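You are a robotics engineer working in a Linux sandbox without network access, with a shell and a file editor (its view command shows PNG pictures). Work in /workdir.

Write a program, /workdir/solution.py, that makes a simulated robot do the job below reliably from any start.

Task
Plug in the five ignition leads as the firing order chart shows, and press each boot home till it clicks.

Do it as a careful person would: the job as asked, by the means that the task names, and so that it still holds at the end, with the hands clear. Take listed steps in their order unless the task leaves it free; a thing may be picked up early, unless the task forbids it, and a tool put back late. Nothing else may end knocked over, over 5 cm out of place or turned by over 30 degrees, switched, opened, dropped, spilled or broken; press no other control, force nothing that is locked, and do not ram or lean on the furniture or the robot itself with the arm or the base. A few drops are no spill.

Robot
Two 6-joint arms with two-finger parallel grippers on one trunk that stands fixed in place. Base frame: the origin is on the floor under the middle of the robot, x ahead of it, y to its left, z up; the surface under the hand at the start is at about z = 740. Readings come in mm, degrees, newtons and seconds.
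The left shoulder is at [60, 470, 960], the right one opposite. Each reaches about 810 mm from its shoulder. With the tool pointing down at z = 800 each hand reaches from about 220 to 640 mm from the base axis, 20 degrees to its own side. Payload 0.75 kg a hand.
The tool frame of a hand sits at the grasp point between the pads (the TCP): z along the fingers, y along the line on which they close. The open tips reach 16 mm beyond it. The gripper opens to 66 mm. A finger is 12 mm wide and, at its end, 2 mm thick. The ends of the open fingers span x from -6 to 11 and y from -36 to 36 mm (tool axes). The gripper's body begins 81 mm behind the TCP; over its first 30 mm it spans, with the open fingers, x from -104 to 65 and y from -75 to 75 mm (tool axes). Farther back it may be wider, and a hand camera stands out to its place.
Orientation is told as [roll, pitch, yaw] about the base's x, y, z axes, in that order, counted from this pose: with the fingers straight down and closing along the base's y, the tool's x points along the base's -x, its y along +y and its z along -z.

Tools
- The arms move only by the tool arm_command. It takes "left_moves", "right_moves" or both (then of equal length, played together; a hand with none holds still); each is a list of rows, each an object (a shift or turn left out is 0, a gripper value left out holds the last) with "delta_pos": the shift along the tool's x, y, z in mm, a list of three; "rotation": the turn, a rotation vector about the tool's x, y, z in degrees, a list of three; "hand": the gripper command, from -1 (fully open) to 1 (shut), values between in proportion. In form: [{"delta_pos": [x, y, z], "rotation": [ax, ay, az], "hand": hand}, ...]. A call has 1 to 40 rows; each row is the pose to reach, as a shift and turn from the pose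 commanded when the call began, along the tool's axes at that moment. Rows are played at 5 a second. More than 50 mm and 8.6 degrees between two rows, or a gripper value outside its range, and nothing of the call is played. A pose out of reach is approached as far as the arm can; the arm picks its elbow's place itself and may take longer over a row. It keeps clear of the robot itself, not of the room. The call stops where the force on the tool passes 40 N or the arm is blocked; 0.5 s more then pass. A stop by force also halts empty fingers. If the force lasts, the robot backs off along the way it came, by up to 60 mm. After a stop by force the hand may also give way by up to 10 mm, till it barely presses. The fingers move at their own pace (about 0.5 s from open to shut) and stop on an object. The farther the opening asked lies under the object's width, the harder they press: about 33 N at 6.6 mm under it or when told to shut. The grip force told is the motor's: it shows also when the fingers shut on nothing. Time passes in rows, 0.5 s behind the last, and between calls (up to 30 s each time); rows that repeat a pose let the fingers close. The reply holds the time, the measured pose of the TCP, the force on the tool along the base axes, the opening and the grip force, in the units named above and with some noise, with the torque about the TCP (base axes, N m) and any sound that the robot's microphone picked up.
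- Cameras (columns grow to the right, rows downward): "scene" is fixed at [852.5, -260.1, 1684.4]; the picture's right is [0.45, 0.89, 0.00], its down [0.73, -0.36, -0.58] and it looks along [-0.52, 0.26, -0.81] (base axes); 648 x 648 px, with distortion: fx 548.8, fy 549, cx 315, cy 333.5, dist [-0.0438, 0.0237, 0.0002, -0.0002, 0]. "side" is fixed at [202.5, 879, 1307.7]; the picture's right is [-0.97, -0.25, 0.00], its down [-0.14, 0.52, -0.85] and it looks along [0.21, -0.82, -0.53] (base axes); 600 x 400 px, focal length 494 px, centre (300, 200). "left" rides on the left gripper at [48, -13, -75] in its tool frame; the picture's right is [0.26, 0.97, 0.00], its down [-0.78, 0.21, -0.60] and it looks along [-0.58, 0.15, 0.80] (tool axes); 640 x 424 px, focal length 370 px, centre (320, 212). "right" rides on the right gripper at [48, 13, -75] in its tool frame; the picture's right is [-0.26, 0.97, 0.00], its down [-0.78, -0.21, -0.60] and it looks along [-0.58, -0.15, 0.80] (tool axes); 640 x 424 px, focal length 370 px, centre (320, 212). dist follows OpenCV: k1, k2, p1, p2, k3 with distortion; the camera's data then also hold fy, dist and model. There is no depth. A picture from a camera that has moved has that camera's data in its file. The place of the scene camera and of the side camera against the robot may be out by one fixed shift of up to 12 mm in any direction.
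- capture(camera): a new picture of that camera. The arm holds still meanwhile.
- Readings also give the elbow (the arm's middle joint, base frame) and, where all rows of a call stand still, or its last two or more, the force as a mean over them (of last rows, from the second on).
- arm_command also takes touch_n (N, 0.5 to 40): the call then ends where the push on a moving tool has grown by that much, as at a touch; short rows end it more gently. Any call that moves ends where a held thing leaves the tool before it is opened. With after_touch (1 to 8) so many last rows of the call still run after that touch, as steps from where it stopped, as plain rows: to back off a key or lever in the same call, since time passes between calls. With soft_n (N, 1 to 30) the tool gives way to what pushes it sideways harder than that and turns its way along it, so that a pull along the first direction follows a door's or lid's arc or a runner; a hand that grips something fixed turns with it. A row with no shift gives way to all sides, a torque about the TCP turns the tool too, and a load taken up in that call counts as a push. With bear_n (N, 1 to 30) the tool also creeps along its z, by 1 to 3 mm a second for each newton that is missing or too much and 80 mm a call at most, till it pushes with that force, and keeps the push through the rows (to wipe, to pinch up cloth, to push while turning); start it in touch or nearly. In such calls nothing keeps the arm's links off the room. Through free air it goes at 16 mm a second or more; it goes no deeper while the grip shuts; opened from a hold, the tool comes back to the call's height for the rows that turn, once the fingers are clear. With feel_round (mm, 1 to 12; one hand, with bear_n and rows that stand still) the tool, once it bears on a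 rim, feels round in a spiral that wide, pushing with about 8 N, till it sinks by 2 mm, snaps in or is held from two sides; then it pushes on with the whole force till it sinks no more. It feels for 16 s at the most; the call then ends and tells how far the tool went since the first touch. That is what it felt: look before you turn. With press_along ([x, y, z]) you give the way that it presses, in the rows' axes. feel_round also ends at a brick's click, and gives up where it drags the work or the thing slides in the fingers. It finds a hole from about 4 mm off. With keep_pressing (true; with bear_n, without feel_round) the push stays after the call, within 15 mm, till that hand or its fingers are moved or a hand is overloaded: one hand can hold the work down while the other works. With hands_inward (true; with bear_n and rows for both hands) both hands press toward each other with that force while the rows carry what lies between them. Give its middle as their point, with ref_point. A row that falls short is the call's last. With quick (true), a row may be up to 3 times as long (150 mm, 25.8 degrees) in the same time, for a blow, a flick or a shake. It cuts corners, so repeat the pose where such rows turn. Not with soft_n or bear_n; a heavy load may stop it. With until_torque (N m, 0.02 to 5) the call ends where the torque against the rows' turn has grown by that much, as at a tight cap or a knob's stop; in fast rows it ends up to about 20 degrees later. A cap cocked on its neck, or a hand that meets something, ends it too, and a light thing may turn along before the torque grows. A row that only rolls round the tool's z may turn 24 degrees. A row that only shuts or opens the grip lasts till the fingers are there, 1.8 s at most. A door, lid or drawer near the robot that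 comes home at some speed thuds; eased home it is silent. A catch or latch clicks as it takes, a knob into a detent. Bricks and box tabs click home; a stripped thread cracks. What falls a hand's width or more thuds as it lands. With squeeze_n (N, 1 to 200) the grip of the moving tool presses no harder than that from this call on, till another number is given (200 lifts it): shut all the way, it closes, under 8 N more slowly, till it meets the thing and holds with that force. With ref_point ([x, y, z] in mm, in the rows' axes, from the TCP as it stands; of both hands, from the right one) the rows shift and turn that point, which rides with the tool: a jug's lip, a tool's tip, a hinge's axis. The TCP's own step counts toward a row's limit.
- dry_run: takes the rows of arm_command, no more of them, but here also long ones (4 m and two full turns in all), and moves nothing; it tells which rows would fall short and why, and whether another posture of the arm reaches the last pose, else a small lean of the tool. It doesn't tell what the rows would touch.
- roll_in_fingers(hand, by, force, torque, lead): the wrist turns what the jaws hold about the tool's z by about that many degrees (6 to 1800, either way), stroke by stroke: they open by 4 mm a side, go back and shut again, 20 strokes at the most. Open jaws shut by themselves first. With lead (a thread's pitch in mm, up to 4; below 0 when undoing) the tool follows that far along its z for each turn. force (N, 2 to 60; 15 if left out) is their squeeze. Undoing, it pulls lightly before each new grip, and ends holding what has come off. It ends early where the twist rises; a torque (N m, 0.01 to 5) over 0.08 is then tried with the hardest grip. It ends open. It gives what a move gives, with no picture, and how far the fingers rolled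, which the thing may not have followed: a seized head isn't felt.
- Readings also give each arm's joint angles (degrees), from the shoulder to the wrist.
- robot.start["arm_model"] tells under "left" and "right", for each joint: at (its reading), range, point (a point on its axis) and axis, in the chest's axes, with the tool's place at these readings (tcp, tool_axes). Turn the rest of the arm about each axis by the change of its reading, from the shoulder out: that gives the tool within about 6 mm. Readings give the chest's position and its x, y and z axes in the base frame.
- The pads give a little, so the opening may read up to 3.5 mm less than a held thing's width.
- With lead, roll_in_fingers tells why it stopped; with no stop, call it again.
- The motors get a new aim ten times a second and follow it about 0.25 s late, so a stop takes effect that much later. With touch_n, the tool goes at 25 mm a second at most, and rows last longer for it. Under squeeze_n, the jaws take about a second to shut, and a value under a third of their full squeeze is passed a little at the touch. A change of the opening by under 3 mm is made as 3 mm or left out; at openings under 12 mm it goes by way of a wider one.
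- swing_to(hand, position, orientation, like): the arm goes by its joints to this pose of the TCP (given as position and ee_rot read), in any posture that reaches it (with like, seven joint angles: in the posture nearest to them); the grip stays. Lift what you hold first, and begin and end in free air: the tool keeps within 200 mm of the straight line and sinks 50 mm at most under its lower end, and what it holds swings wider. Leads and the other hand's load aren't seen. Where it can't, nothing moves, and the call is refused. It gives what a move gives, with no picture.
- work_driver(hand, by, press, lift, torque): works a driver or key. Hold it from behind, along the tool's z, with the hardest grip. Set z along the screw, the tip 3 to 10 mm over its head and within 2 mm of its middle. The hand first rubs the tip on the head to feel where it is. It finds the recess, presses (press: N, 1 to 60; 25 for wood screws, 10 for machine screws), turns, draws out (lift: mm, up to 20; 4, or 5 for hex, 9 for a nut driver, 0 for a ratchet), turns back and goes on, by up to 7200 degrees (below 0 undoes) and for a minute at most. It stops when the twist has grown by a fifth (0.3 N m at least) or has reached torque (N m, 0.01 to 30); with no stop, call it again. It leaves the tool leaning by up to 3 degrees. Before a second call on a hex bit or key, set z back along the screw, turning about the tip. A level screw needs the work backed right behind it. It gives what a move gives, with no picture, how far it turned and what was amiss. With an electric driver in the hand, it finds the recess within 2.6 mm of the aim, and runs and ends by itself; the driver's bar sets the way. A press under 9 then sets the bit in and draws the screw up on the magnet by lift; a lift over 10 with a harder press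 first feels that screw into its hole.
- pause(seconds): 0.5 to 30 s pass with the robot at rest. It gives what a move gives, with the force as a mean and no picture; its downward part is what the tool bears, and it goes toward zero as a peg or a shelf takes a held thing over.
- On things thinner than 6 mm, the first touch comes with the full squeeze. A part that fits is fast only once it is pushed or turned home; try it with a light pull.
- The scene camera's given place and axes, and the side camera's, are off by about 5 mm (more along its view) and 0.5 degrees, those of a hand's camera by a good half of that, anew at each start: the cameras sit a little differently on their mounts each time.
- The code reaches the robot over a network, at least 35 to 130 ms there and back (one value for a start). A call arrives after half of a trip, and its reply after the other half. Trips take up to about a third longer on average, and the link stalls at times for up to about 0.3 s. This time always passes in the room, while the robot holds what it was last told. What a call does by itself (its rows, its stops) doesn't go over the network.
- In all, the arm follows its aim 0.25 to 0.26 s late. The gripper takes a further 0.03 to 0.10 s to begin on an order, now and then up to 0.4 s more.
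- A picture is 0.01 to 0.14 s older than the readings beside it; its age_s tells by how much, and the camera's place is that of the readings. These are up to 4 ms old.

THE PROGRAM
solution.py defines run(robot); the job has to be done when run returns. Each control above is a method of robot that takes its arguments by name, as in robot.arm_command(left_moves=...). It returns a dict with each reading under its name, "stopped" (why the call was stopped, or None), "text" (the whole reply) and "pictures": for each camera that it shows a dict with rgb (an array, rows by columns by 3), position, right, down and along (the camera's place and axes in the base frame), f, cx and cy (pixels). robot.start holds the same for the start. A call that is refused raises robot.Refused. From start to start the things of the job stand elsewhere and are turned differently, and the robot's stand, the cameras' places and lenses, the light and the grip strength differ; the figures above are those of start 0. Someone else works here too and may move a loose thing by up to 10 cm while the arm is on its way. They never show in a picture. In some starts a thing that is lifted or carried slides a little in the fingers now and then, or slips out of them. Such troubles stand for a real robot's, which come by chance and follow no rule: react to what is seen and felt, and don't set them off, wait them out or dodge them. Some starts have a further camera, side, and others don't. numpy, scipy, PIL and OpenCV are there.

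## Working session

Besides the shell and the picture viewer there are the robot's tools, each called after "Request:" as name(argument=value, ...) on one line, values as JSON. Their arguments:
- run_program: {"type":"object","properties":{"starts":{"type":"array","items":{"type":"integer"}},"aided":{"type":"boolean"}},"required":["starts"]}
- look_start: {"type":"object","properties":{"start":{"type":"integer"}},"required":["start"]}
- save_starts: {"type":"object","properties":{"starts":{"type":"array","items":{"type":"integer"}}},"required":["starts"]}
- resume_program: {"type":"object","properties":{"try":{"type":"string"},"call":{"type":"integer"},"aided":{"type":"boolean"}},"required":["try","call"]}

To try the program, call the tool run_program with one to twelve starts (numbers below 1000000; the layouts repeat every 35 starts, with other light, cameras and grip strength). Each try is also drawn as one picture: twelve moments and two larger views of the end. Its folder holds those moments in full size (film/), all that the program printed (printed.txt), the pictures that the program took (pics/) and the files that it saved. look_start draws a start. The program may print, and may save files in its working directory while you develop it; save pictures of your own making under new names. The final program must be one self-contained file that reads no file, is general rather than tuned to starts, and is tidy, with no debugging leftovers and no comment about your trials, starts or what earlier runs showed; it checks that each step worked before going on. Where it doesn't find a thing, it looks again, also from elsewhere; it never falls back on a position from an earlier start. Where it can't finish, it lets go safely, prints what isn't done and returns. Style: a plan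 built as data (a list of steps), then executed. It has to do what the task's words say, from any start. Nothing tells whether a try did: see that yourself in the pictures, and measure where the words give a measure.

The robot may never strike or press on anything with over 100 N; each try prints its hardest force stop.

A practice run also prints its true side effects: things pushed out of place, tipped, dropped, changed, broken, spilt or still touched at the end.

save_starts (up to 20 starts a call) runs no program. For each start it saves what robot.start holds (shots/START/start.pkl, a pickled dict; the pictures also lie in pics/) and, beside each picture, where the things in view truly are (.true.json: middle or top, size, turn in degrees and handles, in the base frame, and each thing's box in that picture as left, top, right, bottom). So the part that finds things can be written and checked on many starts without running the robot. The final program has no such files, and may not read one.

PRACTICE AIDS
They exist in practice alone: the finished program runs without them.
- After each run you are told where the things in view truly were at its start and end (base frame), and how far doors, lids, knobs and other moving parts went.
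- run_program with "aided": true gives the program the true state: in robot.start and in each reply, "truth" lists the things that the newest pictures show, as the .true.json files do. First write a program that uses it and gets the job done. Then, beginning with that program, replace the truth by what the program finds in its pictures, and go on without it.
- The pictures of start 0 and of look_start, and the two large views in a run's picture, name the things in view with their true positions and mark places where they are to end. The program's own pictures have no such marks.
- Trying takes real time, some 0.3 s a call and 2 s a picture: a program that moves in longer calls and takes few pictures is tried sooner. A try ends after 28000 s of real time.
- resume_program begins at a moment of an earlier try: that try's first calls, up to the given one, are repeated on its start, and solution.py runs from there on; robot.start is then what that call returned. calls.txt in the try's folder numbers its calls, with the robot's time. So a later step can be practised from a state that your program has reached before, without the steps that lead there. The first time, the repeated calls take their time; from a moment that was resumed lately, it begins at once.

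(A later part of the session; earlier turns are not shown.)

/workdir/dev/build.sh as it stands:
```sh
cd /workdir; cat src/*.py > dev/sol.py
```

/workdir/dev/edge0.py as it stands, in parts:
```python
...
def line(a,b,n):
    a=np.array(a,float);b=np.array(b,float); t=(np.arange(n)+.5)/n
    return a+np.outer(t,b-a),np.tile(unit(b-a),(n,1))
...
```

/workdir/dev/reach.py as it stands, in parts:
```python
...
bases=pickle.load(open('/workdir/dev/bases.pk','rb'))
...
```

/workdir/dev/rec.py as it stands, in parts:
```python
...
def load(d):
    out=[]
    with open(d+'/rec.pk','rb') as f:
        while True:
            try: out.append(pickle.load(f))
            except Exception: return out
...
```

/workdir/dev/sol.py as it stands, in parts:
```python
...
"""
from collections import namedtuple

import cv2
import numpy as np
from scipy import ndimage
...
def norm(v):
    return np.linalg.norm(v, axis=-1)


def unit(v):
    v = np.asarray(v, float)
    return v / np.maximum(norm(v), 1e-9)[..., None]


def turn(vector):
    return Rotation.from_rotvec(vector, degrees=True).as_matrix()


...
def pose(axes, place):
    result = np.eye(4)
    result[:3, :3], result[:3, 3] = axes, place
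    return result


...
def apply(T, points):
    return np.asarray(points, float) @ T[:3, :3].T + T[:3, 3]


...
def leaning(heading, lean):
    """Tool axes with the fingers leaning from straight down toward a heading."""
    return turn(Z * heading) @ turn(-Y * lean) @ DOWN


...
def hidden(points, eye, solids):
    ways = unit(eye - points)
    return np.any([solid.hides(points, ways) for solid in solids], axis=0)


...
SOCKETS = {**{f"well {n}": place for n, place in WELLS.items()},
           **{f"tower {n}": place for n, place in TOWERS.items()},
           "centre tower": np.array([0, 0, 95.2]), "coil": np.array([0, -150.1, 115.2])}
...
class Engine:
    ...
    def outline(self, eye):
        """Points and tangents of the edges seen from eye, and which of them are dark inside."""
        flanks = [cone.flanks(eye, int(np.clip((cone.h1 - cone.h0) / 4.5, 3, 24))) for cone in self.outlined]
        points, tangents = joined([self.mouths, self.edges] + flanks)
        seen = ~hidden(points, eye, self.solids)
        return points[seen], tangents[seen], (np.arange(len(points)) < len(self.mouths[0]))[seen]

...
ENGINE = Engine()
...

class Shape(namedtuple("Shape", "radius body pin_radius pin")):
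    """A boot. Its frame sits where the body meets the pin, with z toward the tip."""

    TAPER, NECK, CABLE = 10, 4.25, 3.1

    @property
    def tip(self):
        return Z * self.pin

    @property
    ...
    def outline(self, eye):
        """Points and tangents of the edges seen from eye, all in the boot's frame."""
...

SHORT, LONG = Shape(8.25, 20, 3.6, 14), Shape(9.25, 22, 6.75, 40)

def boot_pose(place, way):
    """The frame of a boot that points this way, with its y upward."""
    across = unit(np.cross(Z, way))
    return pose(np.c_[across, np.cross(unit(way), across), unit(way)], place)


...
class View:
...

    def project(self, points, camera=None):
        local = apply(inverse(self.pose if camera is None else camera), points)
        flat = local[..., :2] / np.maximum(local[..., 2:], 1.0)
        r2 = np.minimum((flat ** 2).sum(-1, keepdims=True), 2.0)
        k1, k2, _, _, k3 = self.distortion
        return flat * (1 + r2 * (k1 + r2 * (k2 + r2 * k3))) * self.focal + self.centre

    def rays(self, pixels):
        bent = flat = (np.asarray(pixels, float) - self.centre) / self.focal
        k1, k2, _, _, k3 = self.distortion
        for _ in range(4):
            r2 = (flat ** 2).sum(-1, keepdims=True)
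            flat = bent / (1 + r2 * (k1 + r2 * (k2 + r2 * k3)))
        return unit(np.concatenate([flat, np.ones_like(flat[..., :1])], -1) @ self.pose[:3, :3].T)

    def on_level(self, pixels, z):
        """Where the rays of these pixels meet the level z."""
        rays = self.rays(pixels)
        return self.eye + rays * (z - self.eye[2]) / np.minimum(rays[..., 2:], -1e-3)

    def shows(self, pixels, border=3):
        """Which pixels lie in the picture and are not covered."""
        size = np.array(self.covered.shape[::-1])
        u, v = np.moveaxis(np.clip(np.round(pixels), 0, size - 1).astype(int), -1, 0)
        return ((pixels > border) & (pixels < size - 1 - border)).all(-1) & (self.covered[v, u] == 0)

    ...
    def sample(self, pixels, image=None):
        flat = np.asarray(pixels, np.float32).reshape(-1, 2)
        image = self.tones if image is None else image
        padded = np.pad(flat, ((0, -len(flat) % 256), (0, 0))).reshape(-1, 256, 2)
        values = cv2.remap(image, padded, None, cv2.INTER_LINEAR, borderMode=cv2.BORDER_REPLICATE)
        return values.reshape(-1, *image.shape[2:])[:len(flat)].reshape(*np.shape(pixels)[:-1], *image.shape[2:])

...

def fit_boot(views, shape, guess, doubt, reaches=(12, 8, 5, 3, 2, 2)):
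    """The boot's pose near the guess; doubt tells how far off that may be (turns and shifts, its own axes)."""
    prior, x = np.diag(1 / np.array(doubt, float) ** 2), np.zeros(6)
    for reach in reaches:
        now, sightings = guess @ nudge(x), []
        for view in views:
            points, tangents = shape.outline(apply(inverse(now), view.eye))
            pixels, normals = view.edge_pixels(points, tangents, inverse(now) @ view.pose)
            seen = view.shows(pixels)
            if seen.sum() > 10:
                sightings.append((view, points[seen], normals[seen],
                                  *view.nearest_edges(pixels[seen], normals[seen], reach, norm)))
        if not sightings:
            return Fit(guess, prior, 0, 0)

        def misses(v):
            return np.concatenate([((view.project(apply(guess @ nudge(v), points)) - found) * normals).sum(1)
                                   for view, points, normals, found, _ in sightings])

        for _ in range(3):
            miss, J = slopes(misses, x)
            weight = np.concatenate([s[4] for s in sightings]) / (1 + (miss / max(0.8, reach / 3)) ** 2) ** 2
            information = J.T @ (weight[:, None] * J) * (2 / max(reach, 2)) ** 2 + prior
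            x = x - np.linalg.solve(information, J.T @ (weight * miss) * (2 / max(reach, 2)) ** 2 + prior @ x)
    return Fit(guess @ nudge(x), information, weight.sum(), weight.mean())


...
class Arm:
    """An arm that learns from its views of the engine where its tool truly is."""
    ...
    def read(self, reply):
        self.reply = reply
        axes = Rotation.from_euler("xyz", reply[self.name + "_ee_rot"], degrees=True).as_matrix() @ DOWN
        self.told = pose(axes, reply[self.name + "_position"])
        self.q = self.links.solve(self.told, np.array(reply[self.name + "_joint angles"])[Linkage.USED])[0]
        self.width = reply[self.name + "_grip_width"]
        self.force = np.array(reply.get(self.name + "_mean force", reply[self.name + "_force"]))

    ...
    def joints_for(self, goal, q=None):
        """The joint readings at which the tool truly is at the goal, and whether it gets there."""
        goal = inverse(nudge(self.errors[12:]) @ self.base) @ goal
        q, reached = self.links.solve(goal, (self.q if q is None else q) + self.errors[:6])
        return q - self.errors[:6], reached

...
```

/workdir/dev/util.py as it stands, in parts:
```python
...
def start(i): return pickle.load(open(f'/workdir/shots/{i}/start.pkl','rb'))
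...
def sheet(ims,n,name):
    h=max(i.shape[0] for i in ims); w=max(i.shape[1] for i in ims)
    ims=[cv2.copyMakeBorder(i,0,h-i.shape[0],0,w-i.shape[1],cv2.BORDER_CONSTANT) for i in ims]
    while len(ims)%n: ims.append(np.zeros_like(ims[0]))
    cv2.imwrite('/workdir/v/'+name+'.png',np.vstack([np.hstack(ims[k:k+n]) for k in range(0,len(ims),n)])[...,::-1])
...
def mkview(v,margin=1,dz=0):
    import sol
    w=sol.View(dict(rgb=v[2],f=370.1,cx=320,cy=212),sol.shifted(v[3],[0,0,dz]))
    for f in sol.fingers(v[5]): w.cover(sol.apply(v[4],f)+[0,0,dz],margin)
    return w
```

Request:
run_program(starts=[3,10,12,16,19,15], aided=true)

```text
start 3: the program ran to its end; ended at 99 s after 59 calls; force stops 0; side effects: none; picture: runs/015_start3/film.png
truly, at the start (base frame, mm): red ignition lead middle [493.0, 595.0, 744.0]; red short boot middle [375.0, 550.0, 748.0], turned 122.0 degrees; red long boot middle [392.0, 500.0, 749.0], turned 122.0 degrees; red ignition lead middle [476.0, 429.0, 744.0]; red short boot middle [350.0, 416.0, 748.0], turned 108.0 degrees; red long boot middle [355.0, 362.0, 749.0], turned 107.0 degrees; red ignition lead middle [459.0, -132.0, 744.0]; red short boot middle [336.0, -105.0, 748.0], turned 89.0 degrees; red long boot middle [323.0, -157.0, 749.0], turned 89.0 degrees; red ignition lead middle [431.0, -257.0, 744.0]; red short boot middle [308.0, -289.0, 748.0], turned 116.0 degrees; red long boot middle [321.0, -341.0, 749.0], turned 116.0 degrees; black ignition lead middle [326.0, 111.0, 744.0]; black short boot middle [312.0, 268.0, 748.0], turned 5.0 degrees; black short boot middle [339.0, -45.0, 748.0], turned -175.0 degrees; firing order chart middle [735.0, 24.0, 873.0], turned -96.0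 degrees
truly, at the end (base frame, mm): red ignition lead middle [493.0, 595.0, 744.0]; red short boot middle [375.0, 550.0, 748.0], turned 122.0 degrees; red long boot middle [392.0, 500.0, 749.0], turned 122.0 degrees; red ignition lead middle [476.0, 429.0, 744.0]; red short boot middle [350.0, 416.0, 748.0], turned 108.0 degrees; red long boot middle [355.0, 362.0, 749.0], turned 107.0 degrees; red ignition lead middle [459.0, -132.0, 744.0]; red short boot middle [336.0, -105.0, 748.0], turned 89.0 degrees; red long boot middle [323.0, -157.0, 749.0], turned 89.0 degrees; red ignition lead middle [431.0, -257.0, 744.0]; red short boot middle [308.0, -289.0, 748.0], turned 116.0 degrees; red long boot middle [321.0, -341.0, 749.0], turned 116.0 degrees; black ignition lead middle [326.0, 111.0, 744.0]; black short boot middle [312.0, 268.0, 748.0], turned 5.0 degrees; black short boot middle [339.0, -45.0, 748.0], turned -175.0 degrees

start 10: the program ran to its end; ended at 109 s after 62 calls; force stops 0; side effects: none; picture: runs/015_start10/film.png
truly, at the start (base frame, mm): red ignition lead middle [367.0, 418.0, 744.0]; red short boot middle [242.0, 399.0, 748.0], turned 110.0 degrees; red long boot middle [248.0, 346.0, 749.0], turned 110.0 degrees; red ignition lead middle [467.0, 224.0, 744.0]; red short boot middle [346.0, 259.0, 748.0], turned 85.0 degrees; red long boot middle [330.0, 208.0, 749.0], turned 85.0 degrees; red ignition lead middle [463.0, -395.0, 746.0]; red short boot middle [360.0, -325.0, 748.0], turned 67.0 degrees; red long boot middle [337.0, -347.0, 749.0], turned 55.0 degrees; red ignition lead middle [442.0, -465.0, 744.0]; red short boot middle [327.0, -415.0, 748.0], turned 78.0 degrees; red long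 boot middle [304.0, -458.0, 749.0], turned 77.0 degrees; black ignition lead middle [202.0, 63.0, 744.0]; black short boot middle [206.0, 220.0, 748.0], turned -1.0 degrees; black short boot middle [199.0, -94.0, 748.0], turned 179.0 degrees; firing order chart middle [664.0, -64.0, 873.0], turned -94.0 degrees
truly, at the end (base frame, mm): red ignition lead middle [367.0, 418.0, 744.0]; red short boot middle [242.0, 399.0, 748.0], turned 110.0 degrees; red long boot middle [248.0, 346.0, 749.0], turned 110.0 degrees; red ignition lead middle [467.0, 224.0, 744.0]; red short boot middle [346.0, 259.0, 748.0], turned 85.0 degrees; red long boot middle [330.0, 208.0, 749.0], turned 85.0 degrees; red ignition lead middle [463.0, -395.0, 746.0]; red short boot middle [360.0, -325.0, 748.0], turned 67.0 degrees; red long boot middle [337.0, -347.0, 749.0], turned 55.0 degrees; red ignition lead middle [442.0, -465.0, 744.0]; red short boot middle [327.0, -415.0, 748.0], turned 78.0 degrees; red long boot middle [304.0, -458.0, 749.0], turned 77.0 degrees; black ignition lead middle [202.0, 63.0, 744.0]; black short boot middle [206.0, 220.0, 748.0], turned -1.0 degrees; black short boot middle [199.0, -94.0, 748.0], turned 179.0 degrees

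start 12: the program ran to its end; ended at 98 s after 59 calls; force stops 0; side effects: none; picture: runs/015_start12/film.png
truly, at the start (base frame, mm): red ignition lead middle [500.0, 350.0, 744.0]; red short boot middle [381.0, 307.0, 748.0], turned 122.0 degrees; red long boot middle [399.0, 256.0, 749.0], turned 121.0 degrees; red ignition lead middle [509.0, 177.0, 744.0]; red short boot middle [384.0, 199.0, 748.0], turned 91.0 degrees; red long boot middle [373.0, 147.0, 749.0], turned 91.0 degrees; red ignition lead middle [452.0, -310.0, 748.0]; red short boot middle [321.0, -316.0, 748.0], turned 119.0 degrees; red long boot middle [336.0, -368.0, 749.0], turned 119.0 degrees; red ignition lead middle [552.0, -627.0, 744.0]; red short boot middle [472.0, -530.0, 748.0], turned 51.0 degrees; red long boot middle [430.0, -563.0, 749.0], turned 51.0 degrees; black ignition lead middle [294.0, -42.0, 744.0]; black short boot middle [301.0, 115.0, 748.0], turned -3.0 degrees; black short boot middle [286.0, -198.0, 748.0], turned 177.0 degrees
truly, at the end (base frame, mm): red ignition lead middle [500.0, 350.0, 744.0]; red short boot middle [381.0, 307.0, 748.0], turned 122.0 degrees; red long boot middle [399.0, 256.0, 749.0], turned 121.0 degrees; red ignition lead middle [509.0, 177.0, 744.0]; red short boot middle [384.0, 199.0, 748.0], turned 91.0 degrees; red long boot middle [373.0, 147.0, 749.0], turned 91.0 degrees; red ignition lead middle [452.0, -310.0, 748.0]; red short boot middle [321.0, -316.0, 748.0], turned 119.0 degrees; red long boot middle [336.0, -368.0, 749.0], turned 119.0 degrees; red ignition lead middle [552.0, -627.0, 744.0]; red short boot middle [472.0, -530.0, 748.0], turned 51.0 degrees; red long boot middle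 [430.0, -563.0, 749.0], turned 51.0 degrees; black ignition lead middle [294.0, -42.0, 744.0]; black short boot middle [301.0, 115.0, 748.0], turned -3.0 degrees; black short boot middle [286.0, -198.0, 748.0], turned 177.0 degrees

start 16: the program ran to its end; ended at 104 s after 62 calls; force stops 0; side effects: none; picture: runs/015_start16/film.png
truly, at the start (base frame, mm): red ignition lead middle [368.0, 333.0, 747.0]; red short boot middle [281.0, 428.0, 748.0], turned 46.0 degrees; red long boot middle [235.0, 378.0, 749.0], turned 53.0 degrees; red ignition lead middle [361.0, 310.0, 749.0]; red short boot middle [249.0, 259.0, 748.0], turned -79.0 degrees; red long boot middle [259.0, 229.0, 753.0], turned -18.0 degrees; red ignition lead middle [457.0, -245.0, 744.0]; red short boot middle [332.0, -223.0, 748.0], turned 92.0 degrees; red long boot middle [322.0, -276.0, 749.0], turned 92.0 degrees; red ignition lead middle [476.0, -497.0, 744.0]; red short boot middle [370.0, -427.0, 748.0], turned 68.0 degrees; red long boot middle [340.0, -471.0, 749.0], turned 68.0 degrees; black ignition lead middle [236.0, -35.0, 744.0]; black short boot middle [266.0, 119.0, 748.0], turned -11.0 degrees; black short boot middle [206.0, -189.0, 748.0], turned 169.0 degrees; firing order chart middle [678.0, -31.0, 873.0], turned -92.0 degrees
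truly, at the end (base frame, mm): red ignition lead middle [368.0, 333.0, 747.0]; red short boot middle [281.0, 428.0, 748.0], turned 46.0 degrees; red long boot middle [235.0, 378.0, 749.0], turned 53.0 degrees; red ignition lead middle [361.0, 310.0, 749.0]; red short boot middle [249.0, 259.0, 748.0], turned -79.0 degrees; red long boot middle [259.0, 229.0, 753.0], turned -18.0 degrees; red ignition lead middle [457.0, -245.0, 744.0]; red short boot middle [332.0, -223.0, 748.0], turned 92.0 degrees; red long boot middle [322.0, -276.0, 749.0], turned 92.0 degrees; red ignition lead middle [476.0, -497.0, 744.0]; red short boot middle [370.0, -427.0, 748.0], turned 68.0 degrees; red long boot middle [340.0, -471.0, 749.0], turned 68.0 degrees; black ignition lead middle [236.0, -35.0, 744.0]; black short boot middle [266.0, 119.0, 748.0], turned -11.0 degrees; black short boot middle [206.0, -189.0, 748.0], turned 169.0 degrees

start 19: the program ran to its end; ended at 105 s after 62 calls; force stops 0; side effects: none; picture: runs/015_start19/film.png
truly, at the start (base frame, mm): red ignition lead middle [400.0, 356.0, 745.0]; red short boot middle [299.0, 432.0, 748.0], turned 65.0 degrees; red long boot middle [264.0, 390.0, 749.0], turned 66.0 degrees; red ignition lead middle [489.0, 346.0, 749.0]; red short boot middle [376.0, 386.0, 749.0], turned -101.0 degrees; red long boot middle [358.0, 320.0, 754.0], turned -73.0 degrees; red ignition lead middle [384.0, -288.0, 744.0]; red short boot middle [265.0, -247.0, 748.0], turned 81.0 degrees; red long boot middle [245.0, -297.0, 749.0], turned 81.0 degrees; red ignition lead middle [523.0, -424.0, 744.0]; red short boot middle [430.0, -338.0, 748.0], turned 59.0 degrees; red long boot middle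 [393.0, -376.0, 749.0], turned 59.0 degrees; black ignition lead middle [250.0, -30.0, 744.0]; black short boot middle [235.0, 126.0, 748.0], turned 6.0 degrees; black short boot middle [266.0, -186.0, 748.0], turned -175.0 degrees; firing order chart middle [691.0, 63.0, 873.0], turned -92.0 degrees
truly, at the end (base frame, mm): red ignition lead middle [400.0, 356.0, 745.0]; red short boot middle [299.0, 432.0, 748.0], turned 65.0 degrees; red long boot middle [264.0, 390.0, 749.0], turned 66.0 degrees; red ignition lead middle [489.0, 346.0, 749.0]; red short boot middle [376.0, 386.0, 749.0], turned -101.0 degrees; red long boot middle [358.0, 320.0, 754.0], turned -73.0 degrees; red ignition lead middle [384.0, -288.0, 744.0]; red short boot middle [265.0, -247.0, 748.0], turned 81.0 degrees; red long boot middle [245.0, -297.0, 749.0], turned 81.0 degrees; red ignition lead middle [523.0, -424.0, 744.0]; red short boot middle [430.0, -338.0, 748.0], turned 59.0 degrees; red long boot middle [393.0, -376.0, 749.0], turned 59.0 degrees; black ignition lead middle [250.0, -30.0, 744.0]; black short boot middle [235.0, 126.0, 748.0], turned 6.0 degrees; black short boot middle [266.0, -186.0, 748.0], turned -175.0 degrees

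start 15: the program ran to its end; ended at 110 s after 62 calls; force stops 0; side effects: none; picture: runs/015_start15/film.png
truly, at the start (base frame, mm): red ignition lead middle [523.0, 265.0, 746.0]; red short boot middle [459.0, 364.0, 749.0], turned -139.0 degrees; red long boot middle [408.0, 338.0, 749.0], turned -117.0 degrees; red ignition lead middle [477.0, 202.0, 756.0]; red short boot middle [394.0, 211.0, 748.0], turned 53.0 degrees; red long boot middle [352.0, 176.0, 749.0], turned 57.0 degrees; red ignition lead middle [534.0, -265.0, 762.0]; red short boot middle [414.0, -254.0, 749.0], turned -96.0 degrees; red long boot middle [399.0, -276.0, 751.0], turned -83.0 degrees; red ignition lead middle [491.0, -342.0, 744.0]; red short boot middle [367.0, -379.0, 748.0], turned 115.0 degrees; red long boot middle [387.0, -427.0, 749.0], turned 114.0 degrees; black ignition lead middle [352.0, -67.0, 744.0]; black short boot middle [367.0, 90.0, 748.0], turned -5.0 degrees; black short boot middle [338.0, -223.0, 748.0], turned 174.0 degrees; firing order chart middle [762.0, -123.0, 873.0], turned -91.0 degrees
truly, at the end (base frame, mm): red ignition lead middle [523.0, 265.0, 746.0]; red short boot middle [459.0, 364.0, 749.0], turned -139.0 degrees; red long boot middle [408.0, 338.0, 749.0], turned -117.0 degrees; red ignition lead middle [477.0, 202.0, 756.0]; red short boot middle [394.0, 211.0, 748.0], turned 53.0 degrees; red long boot middle [352.0, 176.0, 749.0], turned 57.0 degrees; red ignition lead middle [534.0, -265.0, 762.0]; red short boot middle [414.0, -254.0, 749.0], turned -96.0 degrees; red long boot middle [399.0, -276.0, 751.0], turned -83.0 degrees; red ignition lead middle [491.0, -342.0, 744.0]; red short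 boot middle [367.0, -379.0, 748.0], turned 115.0 degrees; red long boot middle [387.0, -427.0, 749.0], turned 114.0 degrees; black ignition lead middle [352.0, -67.0, 744.0]; black short boot middle [367.0, 90.0, 748.0], turned -5.0 degrees; black short boot middle [338.0, -223.0, 748.0], turned 174.0 degrees
```

```bash
cd /workdir/dev; for s in 3 10 12 16 19 15; do echo "== $s"; grep -v '^ *\[\[\? *-\?[01]\.' ../runs/015_start$s/log.txt | awk '/^(left|right) -?[0-9]+ -?[0-9]+ \[/ {if (NF>9) {printf "%s/%s ", $(NF-1), $NF; next} else next} {print ""; print substr($0,1,170)}' | grep -v '^$'; done; python3 -c "
from util import *
ims=[]
for s in (10,16,19,15):
    V=pickle.load(open(f'/workdir/runs/015_start{s}/V.pk','rb')); ims+=[V[k][2] for k in ((0,1,4) if s!=10 else (2,3,5))]
sheet(ims,3,'a')"
```

```text
== 3
346/0.52 325/0.44 341/0.49 214/0.43 266/0.57 223/0.5 384/0.62 340/0.54 370/0.57 296/0.61 303/0.61 
calls 39
== 10
377/0.59 417/0.58 382/0.57 265/0.55 254/0.55 219/0.51 372/0.62 344/0.54 362/0.55 294/0.61 222/0.56 260/0.51 
calls 42
== 12
298/0.47 339/0.47 323/0.48 239/0.47 250/0.5 303/0.56 316/0.51 324/0.5 274/0.61 210/0.54 61/0.13 
calls 39
== 16
382/0.59 415/0.57 380/0.56 259/0.53 242/0.52 207/0.47 413/0.63 339/0.54 352/0.55 289/0.61 212/0.56 270/0.53 
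calls 42
== 19
386/0.6 382/0.53 382/0.56 252/0.52 244/0.54 222/0.49 371/0.63 323/0.52 350/0.54 300/0.63 213/0.55 289/0.56 
calls 42
== 15
369/0.56 394/0.55 367/0.54 255/0.52 267/0.59 245/0.5 296/0.47 270/0.42 286/0.45 231/0.5 182/0.47 232/0.48 
calls 42
```

View /workdir/v/a.png

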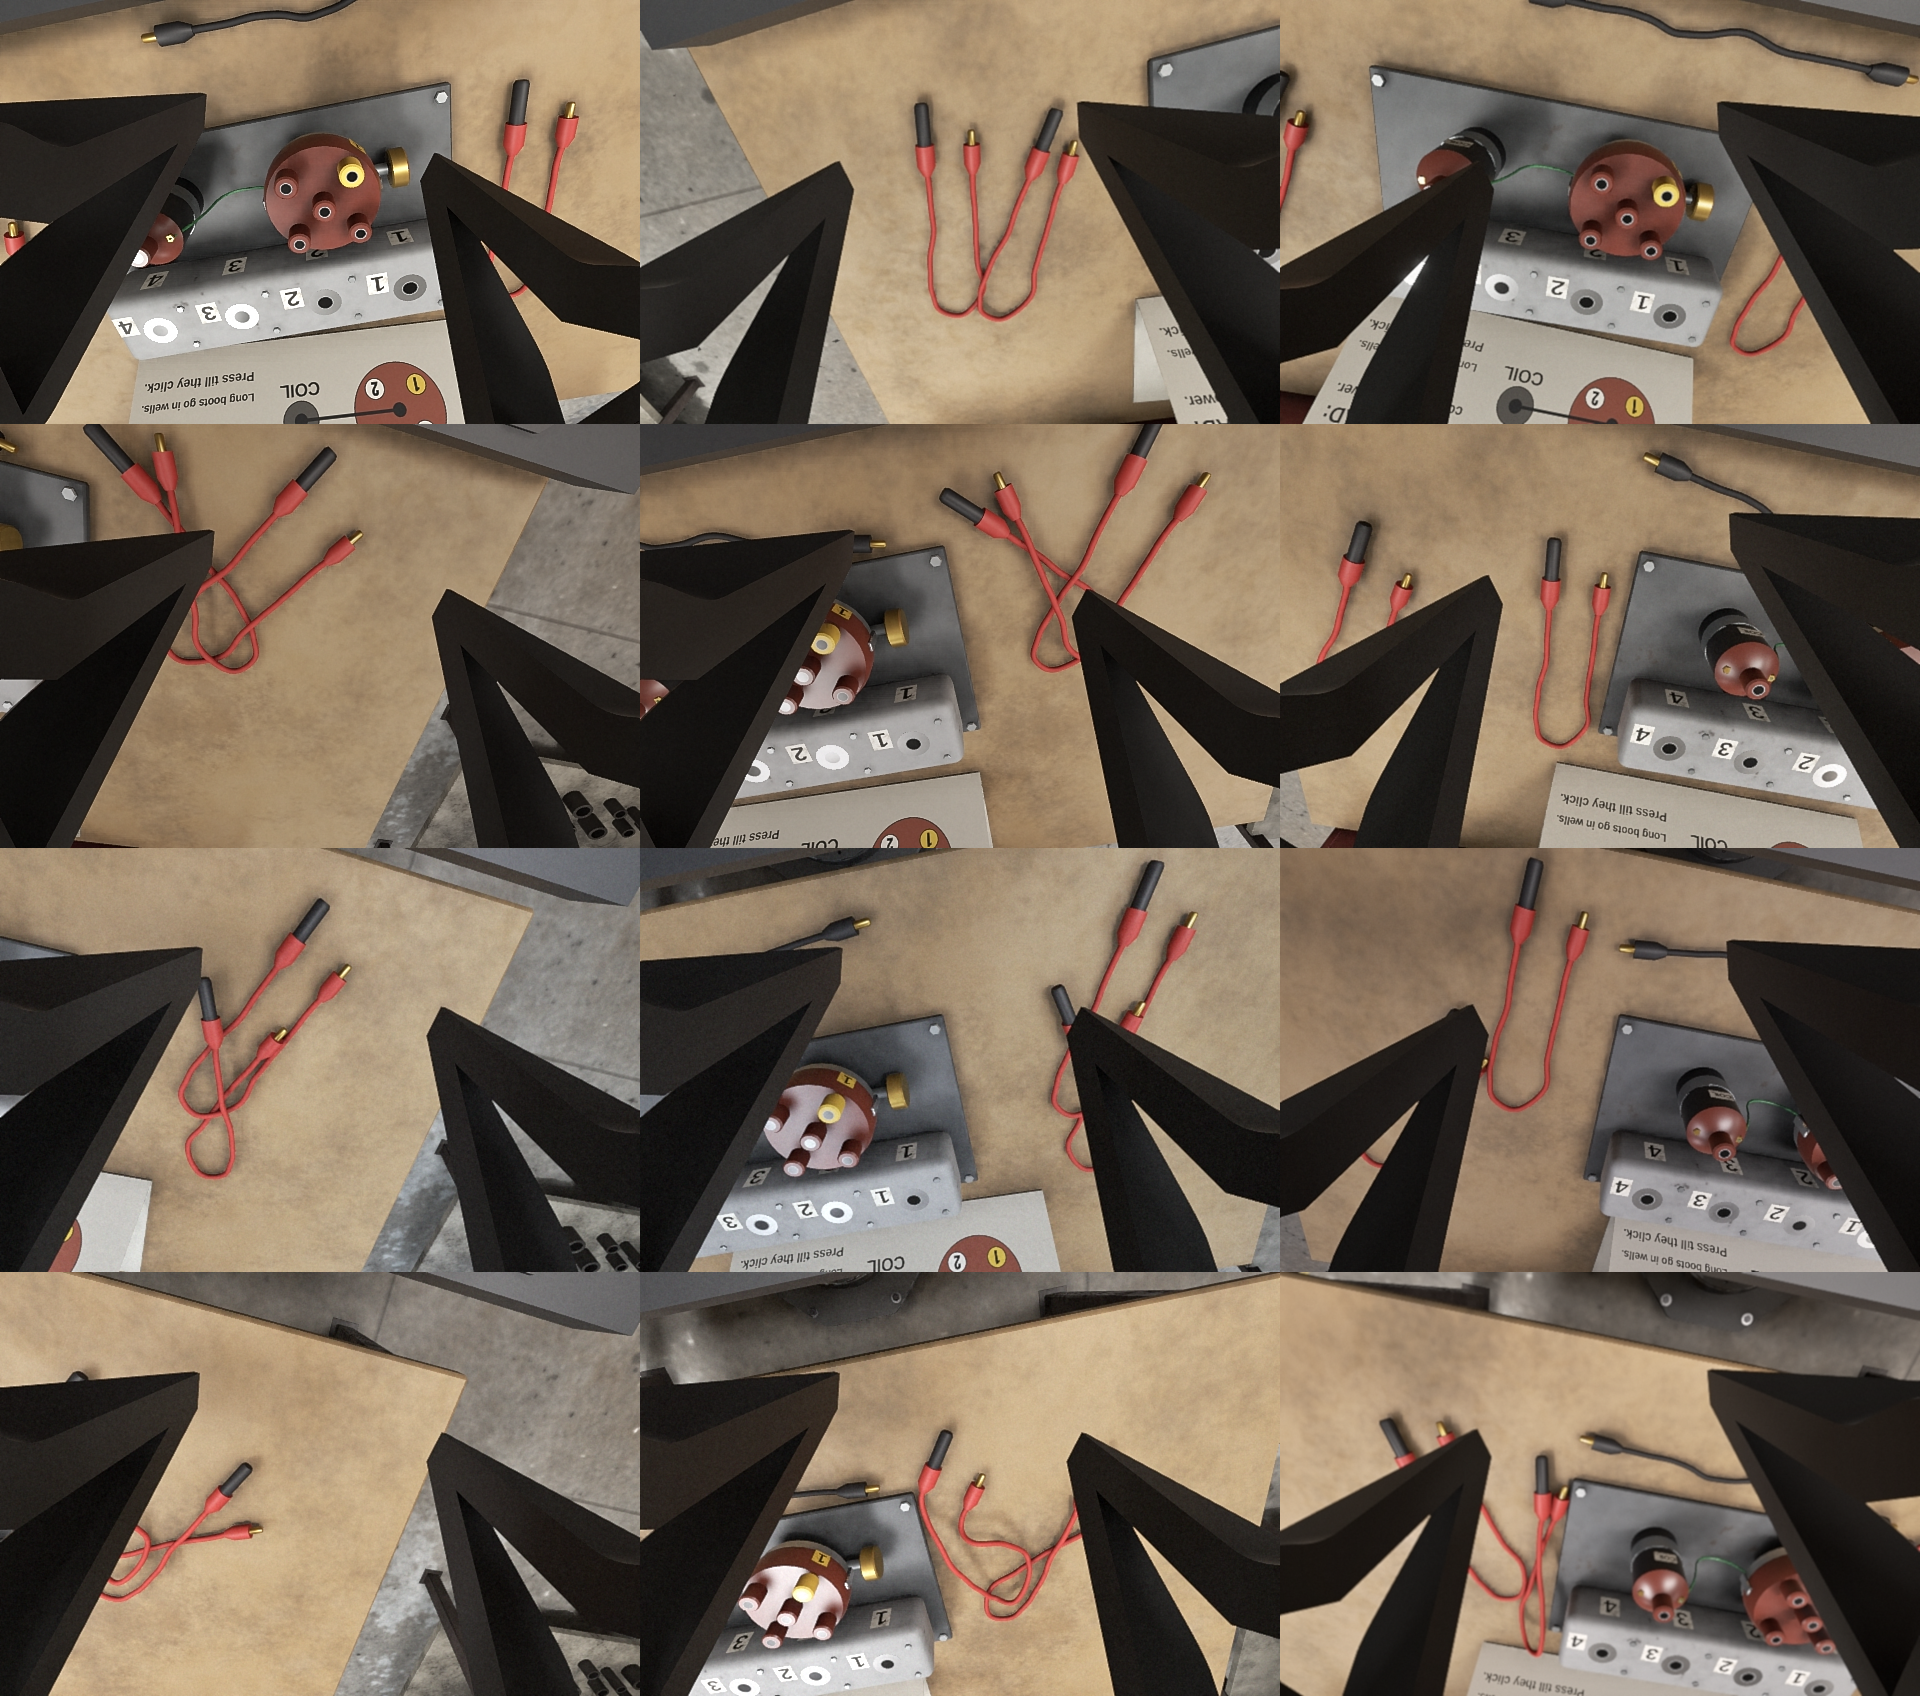

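```bash
cd /workdir; python3 - <<'E'
import re
s=open('src/b_shapes.py').read()
s=s.replace('class Shape(namedtuple("Shape", "radius body pin_radius pin")):\n    """A boot. Its','class Boot(namedtuple("Boot", "radius body pin_radius pin colour pin_colour")):\n    """A kind of boot. Its')
s=s.replace('SHORT, LONG = Shape(8.25, 20, 3.6, 14), Shape(9.25, 22, 6.75, 40)','''LONG = Boot(9.25, 22, 6.75, 40, "red", "black")
SHORT = Boot(8.25, 20, 3.6, 14, "red", "brass")
BLACK = Boot(8.25, 20, 3.6, 14, "black", "brass")''')
s=s.replace('''    across = unit(np.cross(Z, way))
''','''    across = unit(np.cross(Z, way) + 1e-6 * unit(np.cross(X + 0.1 * Y, way)))
''')
open('src/b_shapes.py','w').write(s)
s=open('src/a_geom.py').read()
s=s.replace('from collections import namedtuple\n','from collections import namedtuple\nfrom functools import cached_property, lru_cache\nfrom itertools import permutations, product\n')
s=s.replace('''def turn(vector):''','''def ramp(x, low, high):
    return np.clip((x - low) / (high - low), 0, 1)


def turn(vector):''')
open('src/a_geom.py','w').write(s)
s=open('src/c_view.py').read()
s=s.replace('''    def project(self, points, camera=None):''','''    @cached_property
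    def colours(self):
        """How red, black and brass each pixel is, judged against the table's tan."""
        logs = np.log(cv2.GaussianBlur(self.rgb.astype(np.float32), (0, 0), 0.6) + 8)
        red, yellow, light = logs[..., 0] - logs[..., 1], logs[..., 1] - logs[..., 2], logs.mean(2)
        tan = (red > 0.05) & (red < 0.45) & (yellow > 0.12) & (yellow < 0.7) & (light > np.percentile(light, 50))
        tan = tan if tan.sum() > 500 else light > np.percentile(light, 50)
        red, yellow, light = (tone - np.median(tone[tan]) for tone in (red, yellow, light))
        redness = ramp(red, 0.22, 0.45)
        return {"red": redness, "brass": ramp(yellow, 0.08, 0.25) * (1 - redness),
                "black": ramp(-light, 0.3, 0.6) * ramp(-yellow - red, 0.1, 0.3) * (1 - redness)}

    def project(self, points, camera=None):''')
s=s.replace('def fit_boot(views, shape,','def fit_boot(views, boot,').replace('shape.outline(','boot.outline(')
s+='''

def likeness(view, boot, places, ways):
    """How well the colours bear out boots that lie at these places and point these ways (0 to 1)."""
    sight = unit(places - view.eye)
    across = unit(np.cross(ways, sight))

    def share(colour, offsets, heights):
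        u, h = np.array(list(product(offsets, heights)), float).T
        pixels = view.project(places[:, None] + u[:, None] * across[:, None] + h[:, None] * ways[:, None])
        return np.where(view.shows(pixels, 0), view.sample(pixels, view.colours[colour]), 0.3).mean(1)

    r, p = boot.radius, boot.pin_radius
    body = share(boot.colour, (-0.65 * r, 0, 0.65 * r), (-3, -10, -18))
    neck = share(boot.colour, (0,), (-26, -33, -40))
    pin = share(boot.pin_colour, (-0.5 * p, 0.5 * p), (0.45 * boot.pin, 0.8 * boot.pin))
    spill = (share(boot.colour, (-1.35 * r, 1.35 * r), (-4, -16)) + share(boot.colour, (-8, 8), (-36,))
             + share(boot.pin_colour, (-p - 3, p + 3), (0.75 * boot.pin,))
             + share(boot.pin_colour, (0,), (boot.pin + 5,))) / 4
    return body ** 1.5 * np.sqrt(neck * pin) * (1 - spill) ** 1.5 * (np.abs((ways * sight).sum(1)) < 0.85)


def seeds(view, boot):
    """Pixels that may lie on a boot, and how far along its axis that would be."""
    colour, height, least = ("red", -11, 3.5) if boot.colour == "red" else ("brass", 7, 1.3)
    mask = (view.colours[colour] > 0.5) & (view.covered == 0)
    width = cv2.GaussianBlur(ndimage.distance_transform_edt(ndimage.binary_closing(mask)), (0, 0), 1)
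    rows, columns = np.nonzero((width > least) & (width == ndimage.maximum_filter(width, 9)))
    order = np.argsort(-width[rows, columns])[:60]
    return np.c_[columns, rows][order], height


def directions(spacing, tilts):
    """Unit vectors round the compass at these angles below the level."""
    return np.array([turn(Z * heading) @ turn(Y * tilt) @ X for tilt in tilts
                     for heading in np.arange(0, 360, spacing / max(np.cos(np.radians(tilt)), 0.01))])


LYING, HANGING = directions(6, [0]), directions(12, [42, 54, 66, 78, 90])
ANY_WAY = directions(12, [-40, -20, 0, 20, 40, 60, 78])
Sighting = namedtuple("Sighting", "boot pose score")


def spot_boots(view, boot, levels, ways, allowed):
    """The boots that show on these levels, point these ways and lie at allowed places, best first."""
    pixels, height = seeds(view, boot)
    guesses = []
    for pixel in pixels:
        points = np.array([view.on_level(pixel, level) for level in levels])
        points = points[allowed(points) & (norm(points - view.eye) < 750)]
        if len(points):
            k, w, h = (index.ravel() for index in np.meshgrid(range(len(points)), range(len(ways)), (-4, 0, 4)))
            places = points[k] - ways[w] * (height + h)[:, None]
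            scores = likeness(view, boot, places, ways[w])
            best = scores.argmax()
            guesses.append(Sighting(boot, boot_pose(places[best], ways[w[best]]), scores[best]))
    found = []
    depth_doubt, tilt_doubt = (3, 4) if ways is LYING else (20, 15)
    for guess in sorted(guesses, key=lambda g: -g.score):
        if guess.score < 0.25 or any(norm(np.subtract(*view.rays(view.project([guess.pose[:3, 3], f.pose[:3, 3]]))))
                                     * norm(f.pose[:3, 3] - view.eye) < 13 for f in found):
            continue
        fit = fit_boot([view], boot, guess.pose, [tilt_doubt, 15, 1] + [depth_doubt] * 3, (4, 3, 2, 2))
        score = likeness(view, boot, fit.pose[None, :3, 3], fit.pose[None, :3, 2])[0] * ramp(fit.share, 0.2, 0.6)
        if score > 0.25:
            found.append(Sighting(boot, fit.pose, score))
    return sorted(found, key=lambda f: -f.score)
'''
open('src/c_view.py','w').write(s)
E
sh dev/build.sh; cd dev; cat > t6.py <<'E'
from util import *
from sol import *
import time
np.set_printoptions(suppress=True,precision=1,linewidth=220)
ims=[]
for s in (3,10,12,16,19,15):
    V=pickle.load(open(f'/workdir/runs/015_start{s}/V.pk','rb')); TR,B=pickle.load(open(f'/workdir/runs/015_start{s}/TR.pk','rb'))
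    TR={(t['name'],tuple(t['centre'])) for t in TR if 'boot' in t['name']}; got=set(); out=[]; t0=time.time()
    for v in V:
        w=mkview(v,5); im=w.rgb.copy()
        for boot,nm in((LONG,'red long boot'),(SHORT,'red short boot'),(BLACK,'black short boot')):
            for f in spot_boots(w,boot,[boot.radius],LYING,lambda p:~hidden(p+Z*2,w.eye,ENGINE.solids)):
                c=apply(f.pose,(boot.tip+boot.tail)/2); b=B[v[1]=='right']
                d,t=min((norm((apply(b,t[1])-c)[:2]),t) for t in TR if t[0]==nm)
                if d<15: got.add(t)
                out.append(f"{'' if d<15 else 'FALSE '+nm}{f.score:.2f}/{d:.0f}")
                cv2.line(im,*[tuple(p) for p in w.project(apply(f.pose,[boot.tip,boot.tail])).astype(int).tolist()],(0,255,0),2)
        if s in(12,15): ims.append(cv2.resize(np.hstack([im,(np.dstack([w.colours[k] for k in('red','brass','black')])*255).astype(np.uint8)]),None,fx=.5,fy=.5,interpolation=cv2.INTER_AREA))
    print(s,round(time.time()-t0,1),' '.join(out),'missed',TR-got)
sheet(ims,2,'a')
V=pickle.load(open(f'/workdir/runs/013_start0/V.pk','rb'))
for v in V[4:6]:
    w=mkview(v,5); t0=time.time()
    print([(f.score,apply(f.pose,-Z*8),f.pose[:3,2]) for f in spot_boots(w,SHORT,range(150,330,12),HANGING,lambda p:norm(p-[-100,-20,230])<130)],time.time()-t0)
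E
python3 t6.py
```

```text
3 0.8 0.86/4 0.40/9 0.92/7 0.42/5 0.67/5 0.97/2 0.68/6 0.78/4 0.98/3 0.46/5 0.96/2 0.89/3 FALSE red short boot0.29/49 missed {('black short boot', (339.0, -45.0, 748.0)), ('red short boot', (375.0, 550.0, 748.0)), ('red long boot', (321.0, -341.0, 749.0))}
10 1.0 0.89/2 FALSE red long boot0.32/466 0.97/2 FALSE red short boot0.32/456 1.00/2 0.83/1 FALSE red long boot0.26/55 0.82/1 0.53/2 1.00/1 0.79/2 0.51/1 0.64/1 1.00/5 0.95/3 0.86/3 0.59/6 0.97/4 0.67/4 1.00/3 0.32/3 0.66/2 0.84/3 0.45/2 missed set()
12 0.9 0.91/10 0.81/8 0.57/10 0.35/5 0.32/10 0.40/12 0.94/5 0.75/9 0.75/9 0.60/7 0.32/5 0.30/7 0.99/6 0.38/5 0.72/4 0.68/5 missed {('black short boot', (301.0, 115.0, 748.0))}
16 1.2 0.98/9 0.69/9 0.87/8 0.85/8 0.96/8 FALSE red long boot0.59/18 0.95/8 0.81/8 0.28/8 0.51/10 0.69/9 0.67/9 0.97/7 0.84/7 0.98/6 0.98/5 0.73/5 0.35/5 0.31/8 0.86/8 1.00/4 missed set()
19 1.2 1.00/4 0.68/4 0.52/3 0.49/1 0.81/4 0.78/4 0.69/3 0.90/3 0.88/4 0.56/3 0.76/3 0.71/3 0.66/3 1.00/4 0.85/4 0.50/4 0.36/12 1.00/4 0.69/5 0.96/4 missed set()
15 1.0 0.83/3 0.84/3 0.99/3 0.76/3 0.68/4 0.38/3 FALSE red short boot0.38/54 0.52/4 0.76/5 0.71/1 0.38/2 0.54/2 0.50/2 missed {('red long boot', (399.0, -276.0, 751.0)), ('red short boot', (414.0, -254.0, 749.0))}
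[(np.float64(0.49662559101480663), array([-70.9, -21.7, 273.6]), array([ 0. ,  0.1, -1. ]))] 0.234666109085083
[(np.float64(0.7007232308387756), array([-96.1, -31.7, 286.2]), array([-0.2, -0.1, -1. ]))] 0.18064570426940918
```

View /workdir/v/a.png

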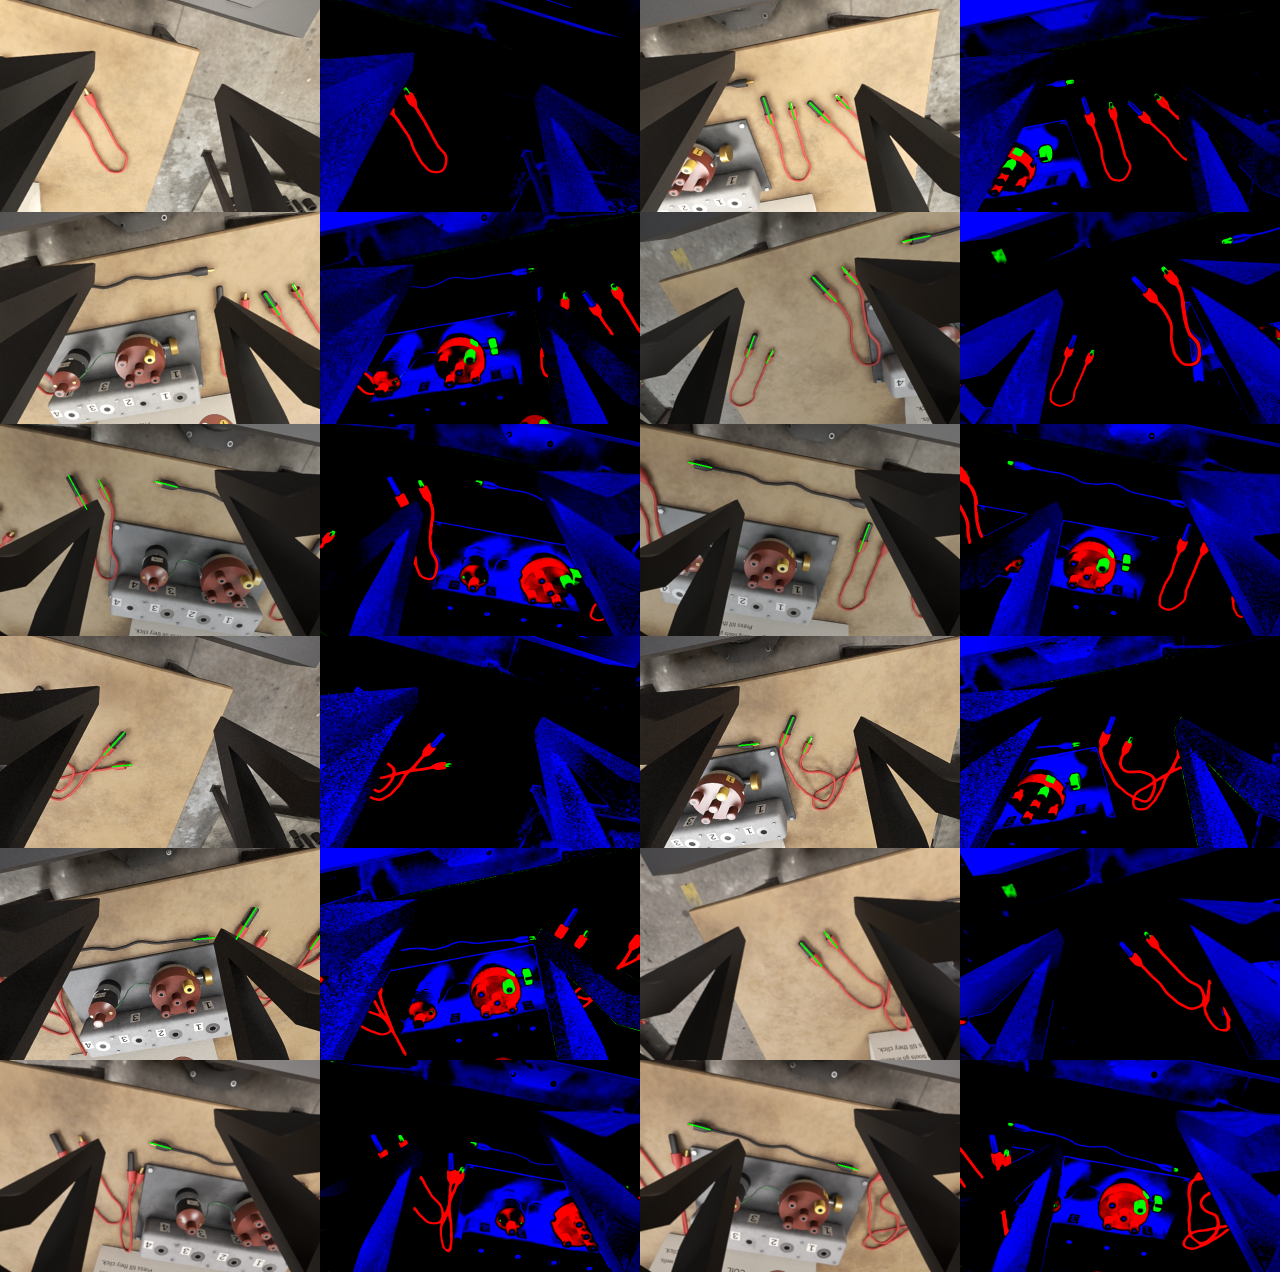

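```bash
cd /workdir; python3 - <<'E'
s=open('src/c_view.py').read()
s=s.replace('ramp(-yellow - red, 0.1, 0.3)','ramp(-yellow - red, 0.02, 0.17)')
a=s.index('def seeds('); b=s.index('def directions(')
s=s[:a]+'''def blobs(view, colour):
    """The middles of the patches of one colour, each with half its width in pixels."""
    mask = (view.colours[colour] > 0.5) & (view.covered == 0)
    width = cv2.GaussianBlur(ndimage.distance_transform_edt(ndimage.binary_closing(mask)), (0, 0), 1)
    rows, columns = np.nonzero((width > 1.2) & (width == ndimage.maximum_filter(width, 7)))
    return zip(np.c_[columns, rows], width[rows, columns])


'''+s[b:]
a=s.index('    pixels, height = seeds(view, boot)'); b=s.index('    found = []\n')
s=s[:a]+'''    guesses = []
    for colour, radius, height in ((boot.colour, boot.radius, -11), (boot.pin_colour, boot.pin_radius, boot.pin / 2)):
        for pixel, width in blobs(view, colour):
            points = view.on_level(pixel, np.array(levels)[:, None])
            distance = norm(points - view.eye)
            size = width * ((points - view.eye) @ view.pose[:3, 2]) / view.focal[0] / radius
            points = points[(size > (0.3 if colour == "brass" else 0.6)) & (size < 1.6) & (distance < 750)]
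            points = points[allowed(points)] if len(points) else points
            if len(points):
                shifts = (-8, -4, 0, 4, 8) if height > 10 else (-4, 0, 4)
                k, w, h = (index.ravel() for index in np.meshgrid(range(len(points)), range(len(ways)), shifts))
                places = points[k] - ways[w] * (height + h)[:, None]
                scores = likeness(view, boot, places, ways[w])
                best = scores.argmax()
                guesses.append(Sighting(boot, boot_pose(places[best], ways[w[best]]), scores[best]))
'''+s[b:]
open('src/c_view.py','w').write(s)
E
sh dev/build.sh; cd dev; python3 t6.py; cat > reach3.py <<'E'
from reach import *
for i,h,s in ((3,'right','tower 1'),(3,'right','well 3'),(12,'left','well 2'),(0,'left','well 1'),(0,'right','tower 2'),(20,'left','centre tower')):
    st=start(i)
    class Rb: start=st
    a=Arm(Rb,h,bases[i]); print(i,h,s)
    for lean in (50,60):
        row=[]
        for hd in np.arange(0,121,15)*-a.side:
            q=a.q
            for l,up,back in((0,100,200),(20,60,100),(35,30,40),(45,0,0),(lean,0,0)):
                q,ok=a.joints_for(pose(leaning(hd,l),SOCKETS[s]+Z*(19+up)+turn(Z*hd)@X*-(9+back)),q)
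            row.append(f"{hd}:({q[2]:.0f},{q[3]:.0f},{q[4]:.0f})" if ok else '-')
        print('  ',lean,' '.join(row))
E
python3 reach3.py
```

```text
3 1.7 0.88/5 0.78/6 0.29/8 0.42/5 0.85/5 0.97/2 0.88/6 0.62/3 0.59/4 0.82/4 0.66/3 0.97/3 0.46/5 0.35/2 0.96/2 0.89/4 FALSE red short boot0.29/49 0.59/2 missed {('red short boot', (375.0, 550.0, 748.0))}
10 2.1 0.89/2 FALSE red long boot0.32/466 0.97/2 FALSE red short boot0.32/456 1.00/2 0.82/1 FALSE red long boot0.26/55 0.84/2 0.51/1 1.00/1 0.79/2 0.51/0 0.64/1 0.99/4 0.97/3 0.88/4 0.79/4 1.00/4 0.67/4 1.00/3 0.32/3 0.71/2 0.84/3 0.45/2 missed set()
12 2.0 0.98/10 0.88/8 0.57/10 0.35/5 0.38/11 0.31/10 0.40/12 0.63/12 0.97/6 0.60/9 0.75/9 0.60/7 0.52/5 0.32/7 0.99/6 0.50/5 0.73/4 0.88/5 missed set()
16 1.9 0.98/9 0.80/8 FALSE red long boot0.28/17 0.87/8 0.85/8 0.96/8 FALSE red long boot0.66/15 0.96/8 0.81/8 0.32/8 0.28/10 0.51/10 0.73/9 0.67/9 0.95/7 0.84/7 0.98/6 0.98/5 0.73/5 0.35/5 0.53/5 1.00/4 1.00/4 missed set()
19 1.9 1.00/4 0.31/8 0.83/5 0.56/4 0.77/4 0.78/4 0.70/3 0.29/5 0.89/3 0.83/4 0.53/3 0.76/3 0.71/3 0.66/3 0.99/4 0.85/4 0.50/4 0.36/12 1.00/4 0.69/5 0.99/4 missed set()
15 2.1 0.84/3 0.84/3 0.99/3 0.76/3 0.89/4 0.41/3 FALSE red short boot0.38/54 0.60/4 0.79/5 0.71/1 0.68/4 0.54/1 0.60/2 0.30/4 0.73/2 0.64/2 missed set()
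[(np.float64(0.49662559101480663), array([-70.9, -21.7, 273.6]), array([ 0. ,  0.1, -1. ]))] 0.24397897720336914
[(np.float64(0.7007232308387756), array([-96.1, -31.7, 286.2]), array([-0.2, -0.1, -1. ]))] 0.21807360649108887
3 right tower 1
   50 - - - 45:(20,-22,41) 60:(31,-0,32) 75:(2,19,50) - - -
   60 - - - 45:(42,-49,23) 60:(47,-1,11) 75:(-19,23,49) - - -
3 right well 3
   50 - 15:(2,-35,57) 30:(43,-32,30) 45:(48,-2,22) 60:(44,30,29) 75:(-3,32,58) - - -
   60 - 15:(-16,-42,56) 30:(54,-68,20) 45:(58,-15,4) 60:(55,67,17) 75:(-19,40,56) - - -
12 left well 2
   50 - -15:(18,-39,52) -30:(43,-33,31) -45:(48,-5,22) -60:(45,29,27) -75:(30,40,44) - - -
   60 - -15:(37,-62,40) -30:(54,-68,21) -45:(59,-33,4) -60:(56,68,16) -75:(43,64,35) - - -
0 left well 1
   50 0:(96,-77,36) -15:(103,-96,22) -30:(107,-139,10) -45:(107,127,12) -60:(102,92,24) -75:(95,75,39) -90:(83,63,53) -105:(69,55,69) -120:(-27,53,110)
   60 0:(100,-96,42) -15:(108,-123,32) -30:(112,-162,26) -45:(111,154,26) -60:(106,118,33) -75:(98,93,44) -90:(85,76,58) -105:(69,65,73) -120:(-24,63,108)
0 right tower 2
   50 0:(67,-57,61) 15:(81,-64,45) 30:(91,-73,29) 45:(96,-84,14) 60:(98,112,2) 75:(95,81,17) 90:(89,71,33) 105:(78,62,49) 120:(63,55,65)
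   60 0:(69,-69,64) 15:(85,-81,48) 30:(95,-100,34) 45:(102,-132,22) 60:(103,-8,-17) 75:(100,122,24) 90:(93,94,37) 105:(81,78,52) 120:(65,67,68)
20 left centre tower
   50 0:(113,-71,51) -15:(121,-86,38) -30:(128,-110,27) -45:(132,-151,18) -60:(132,151,18) -75:(128,110,27) -90:(121,86,38) -105:(112,71,51) -120:(102,59,63)
   60 0:(114,-82,58) -15:(124,-101,48) -30:(132,-128,40) -45:(136,-161,35) -60:(136,161,35) -75:(132,127,40) -90:(124,101,48) -105:(114,82,58) -120:(102,68,69)
```

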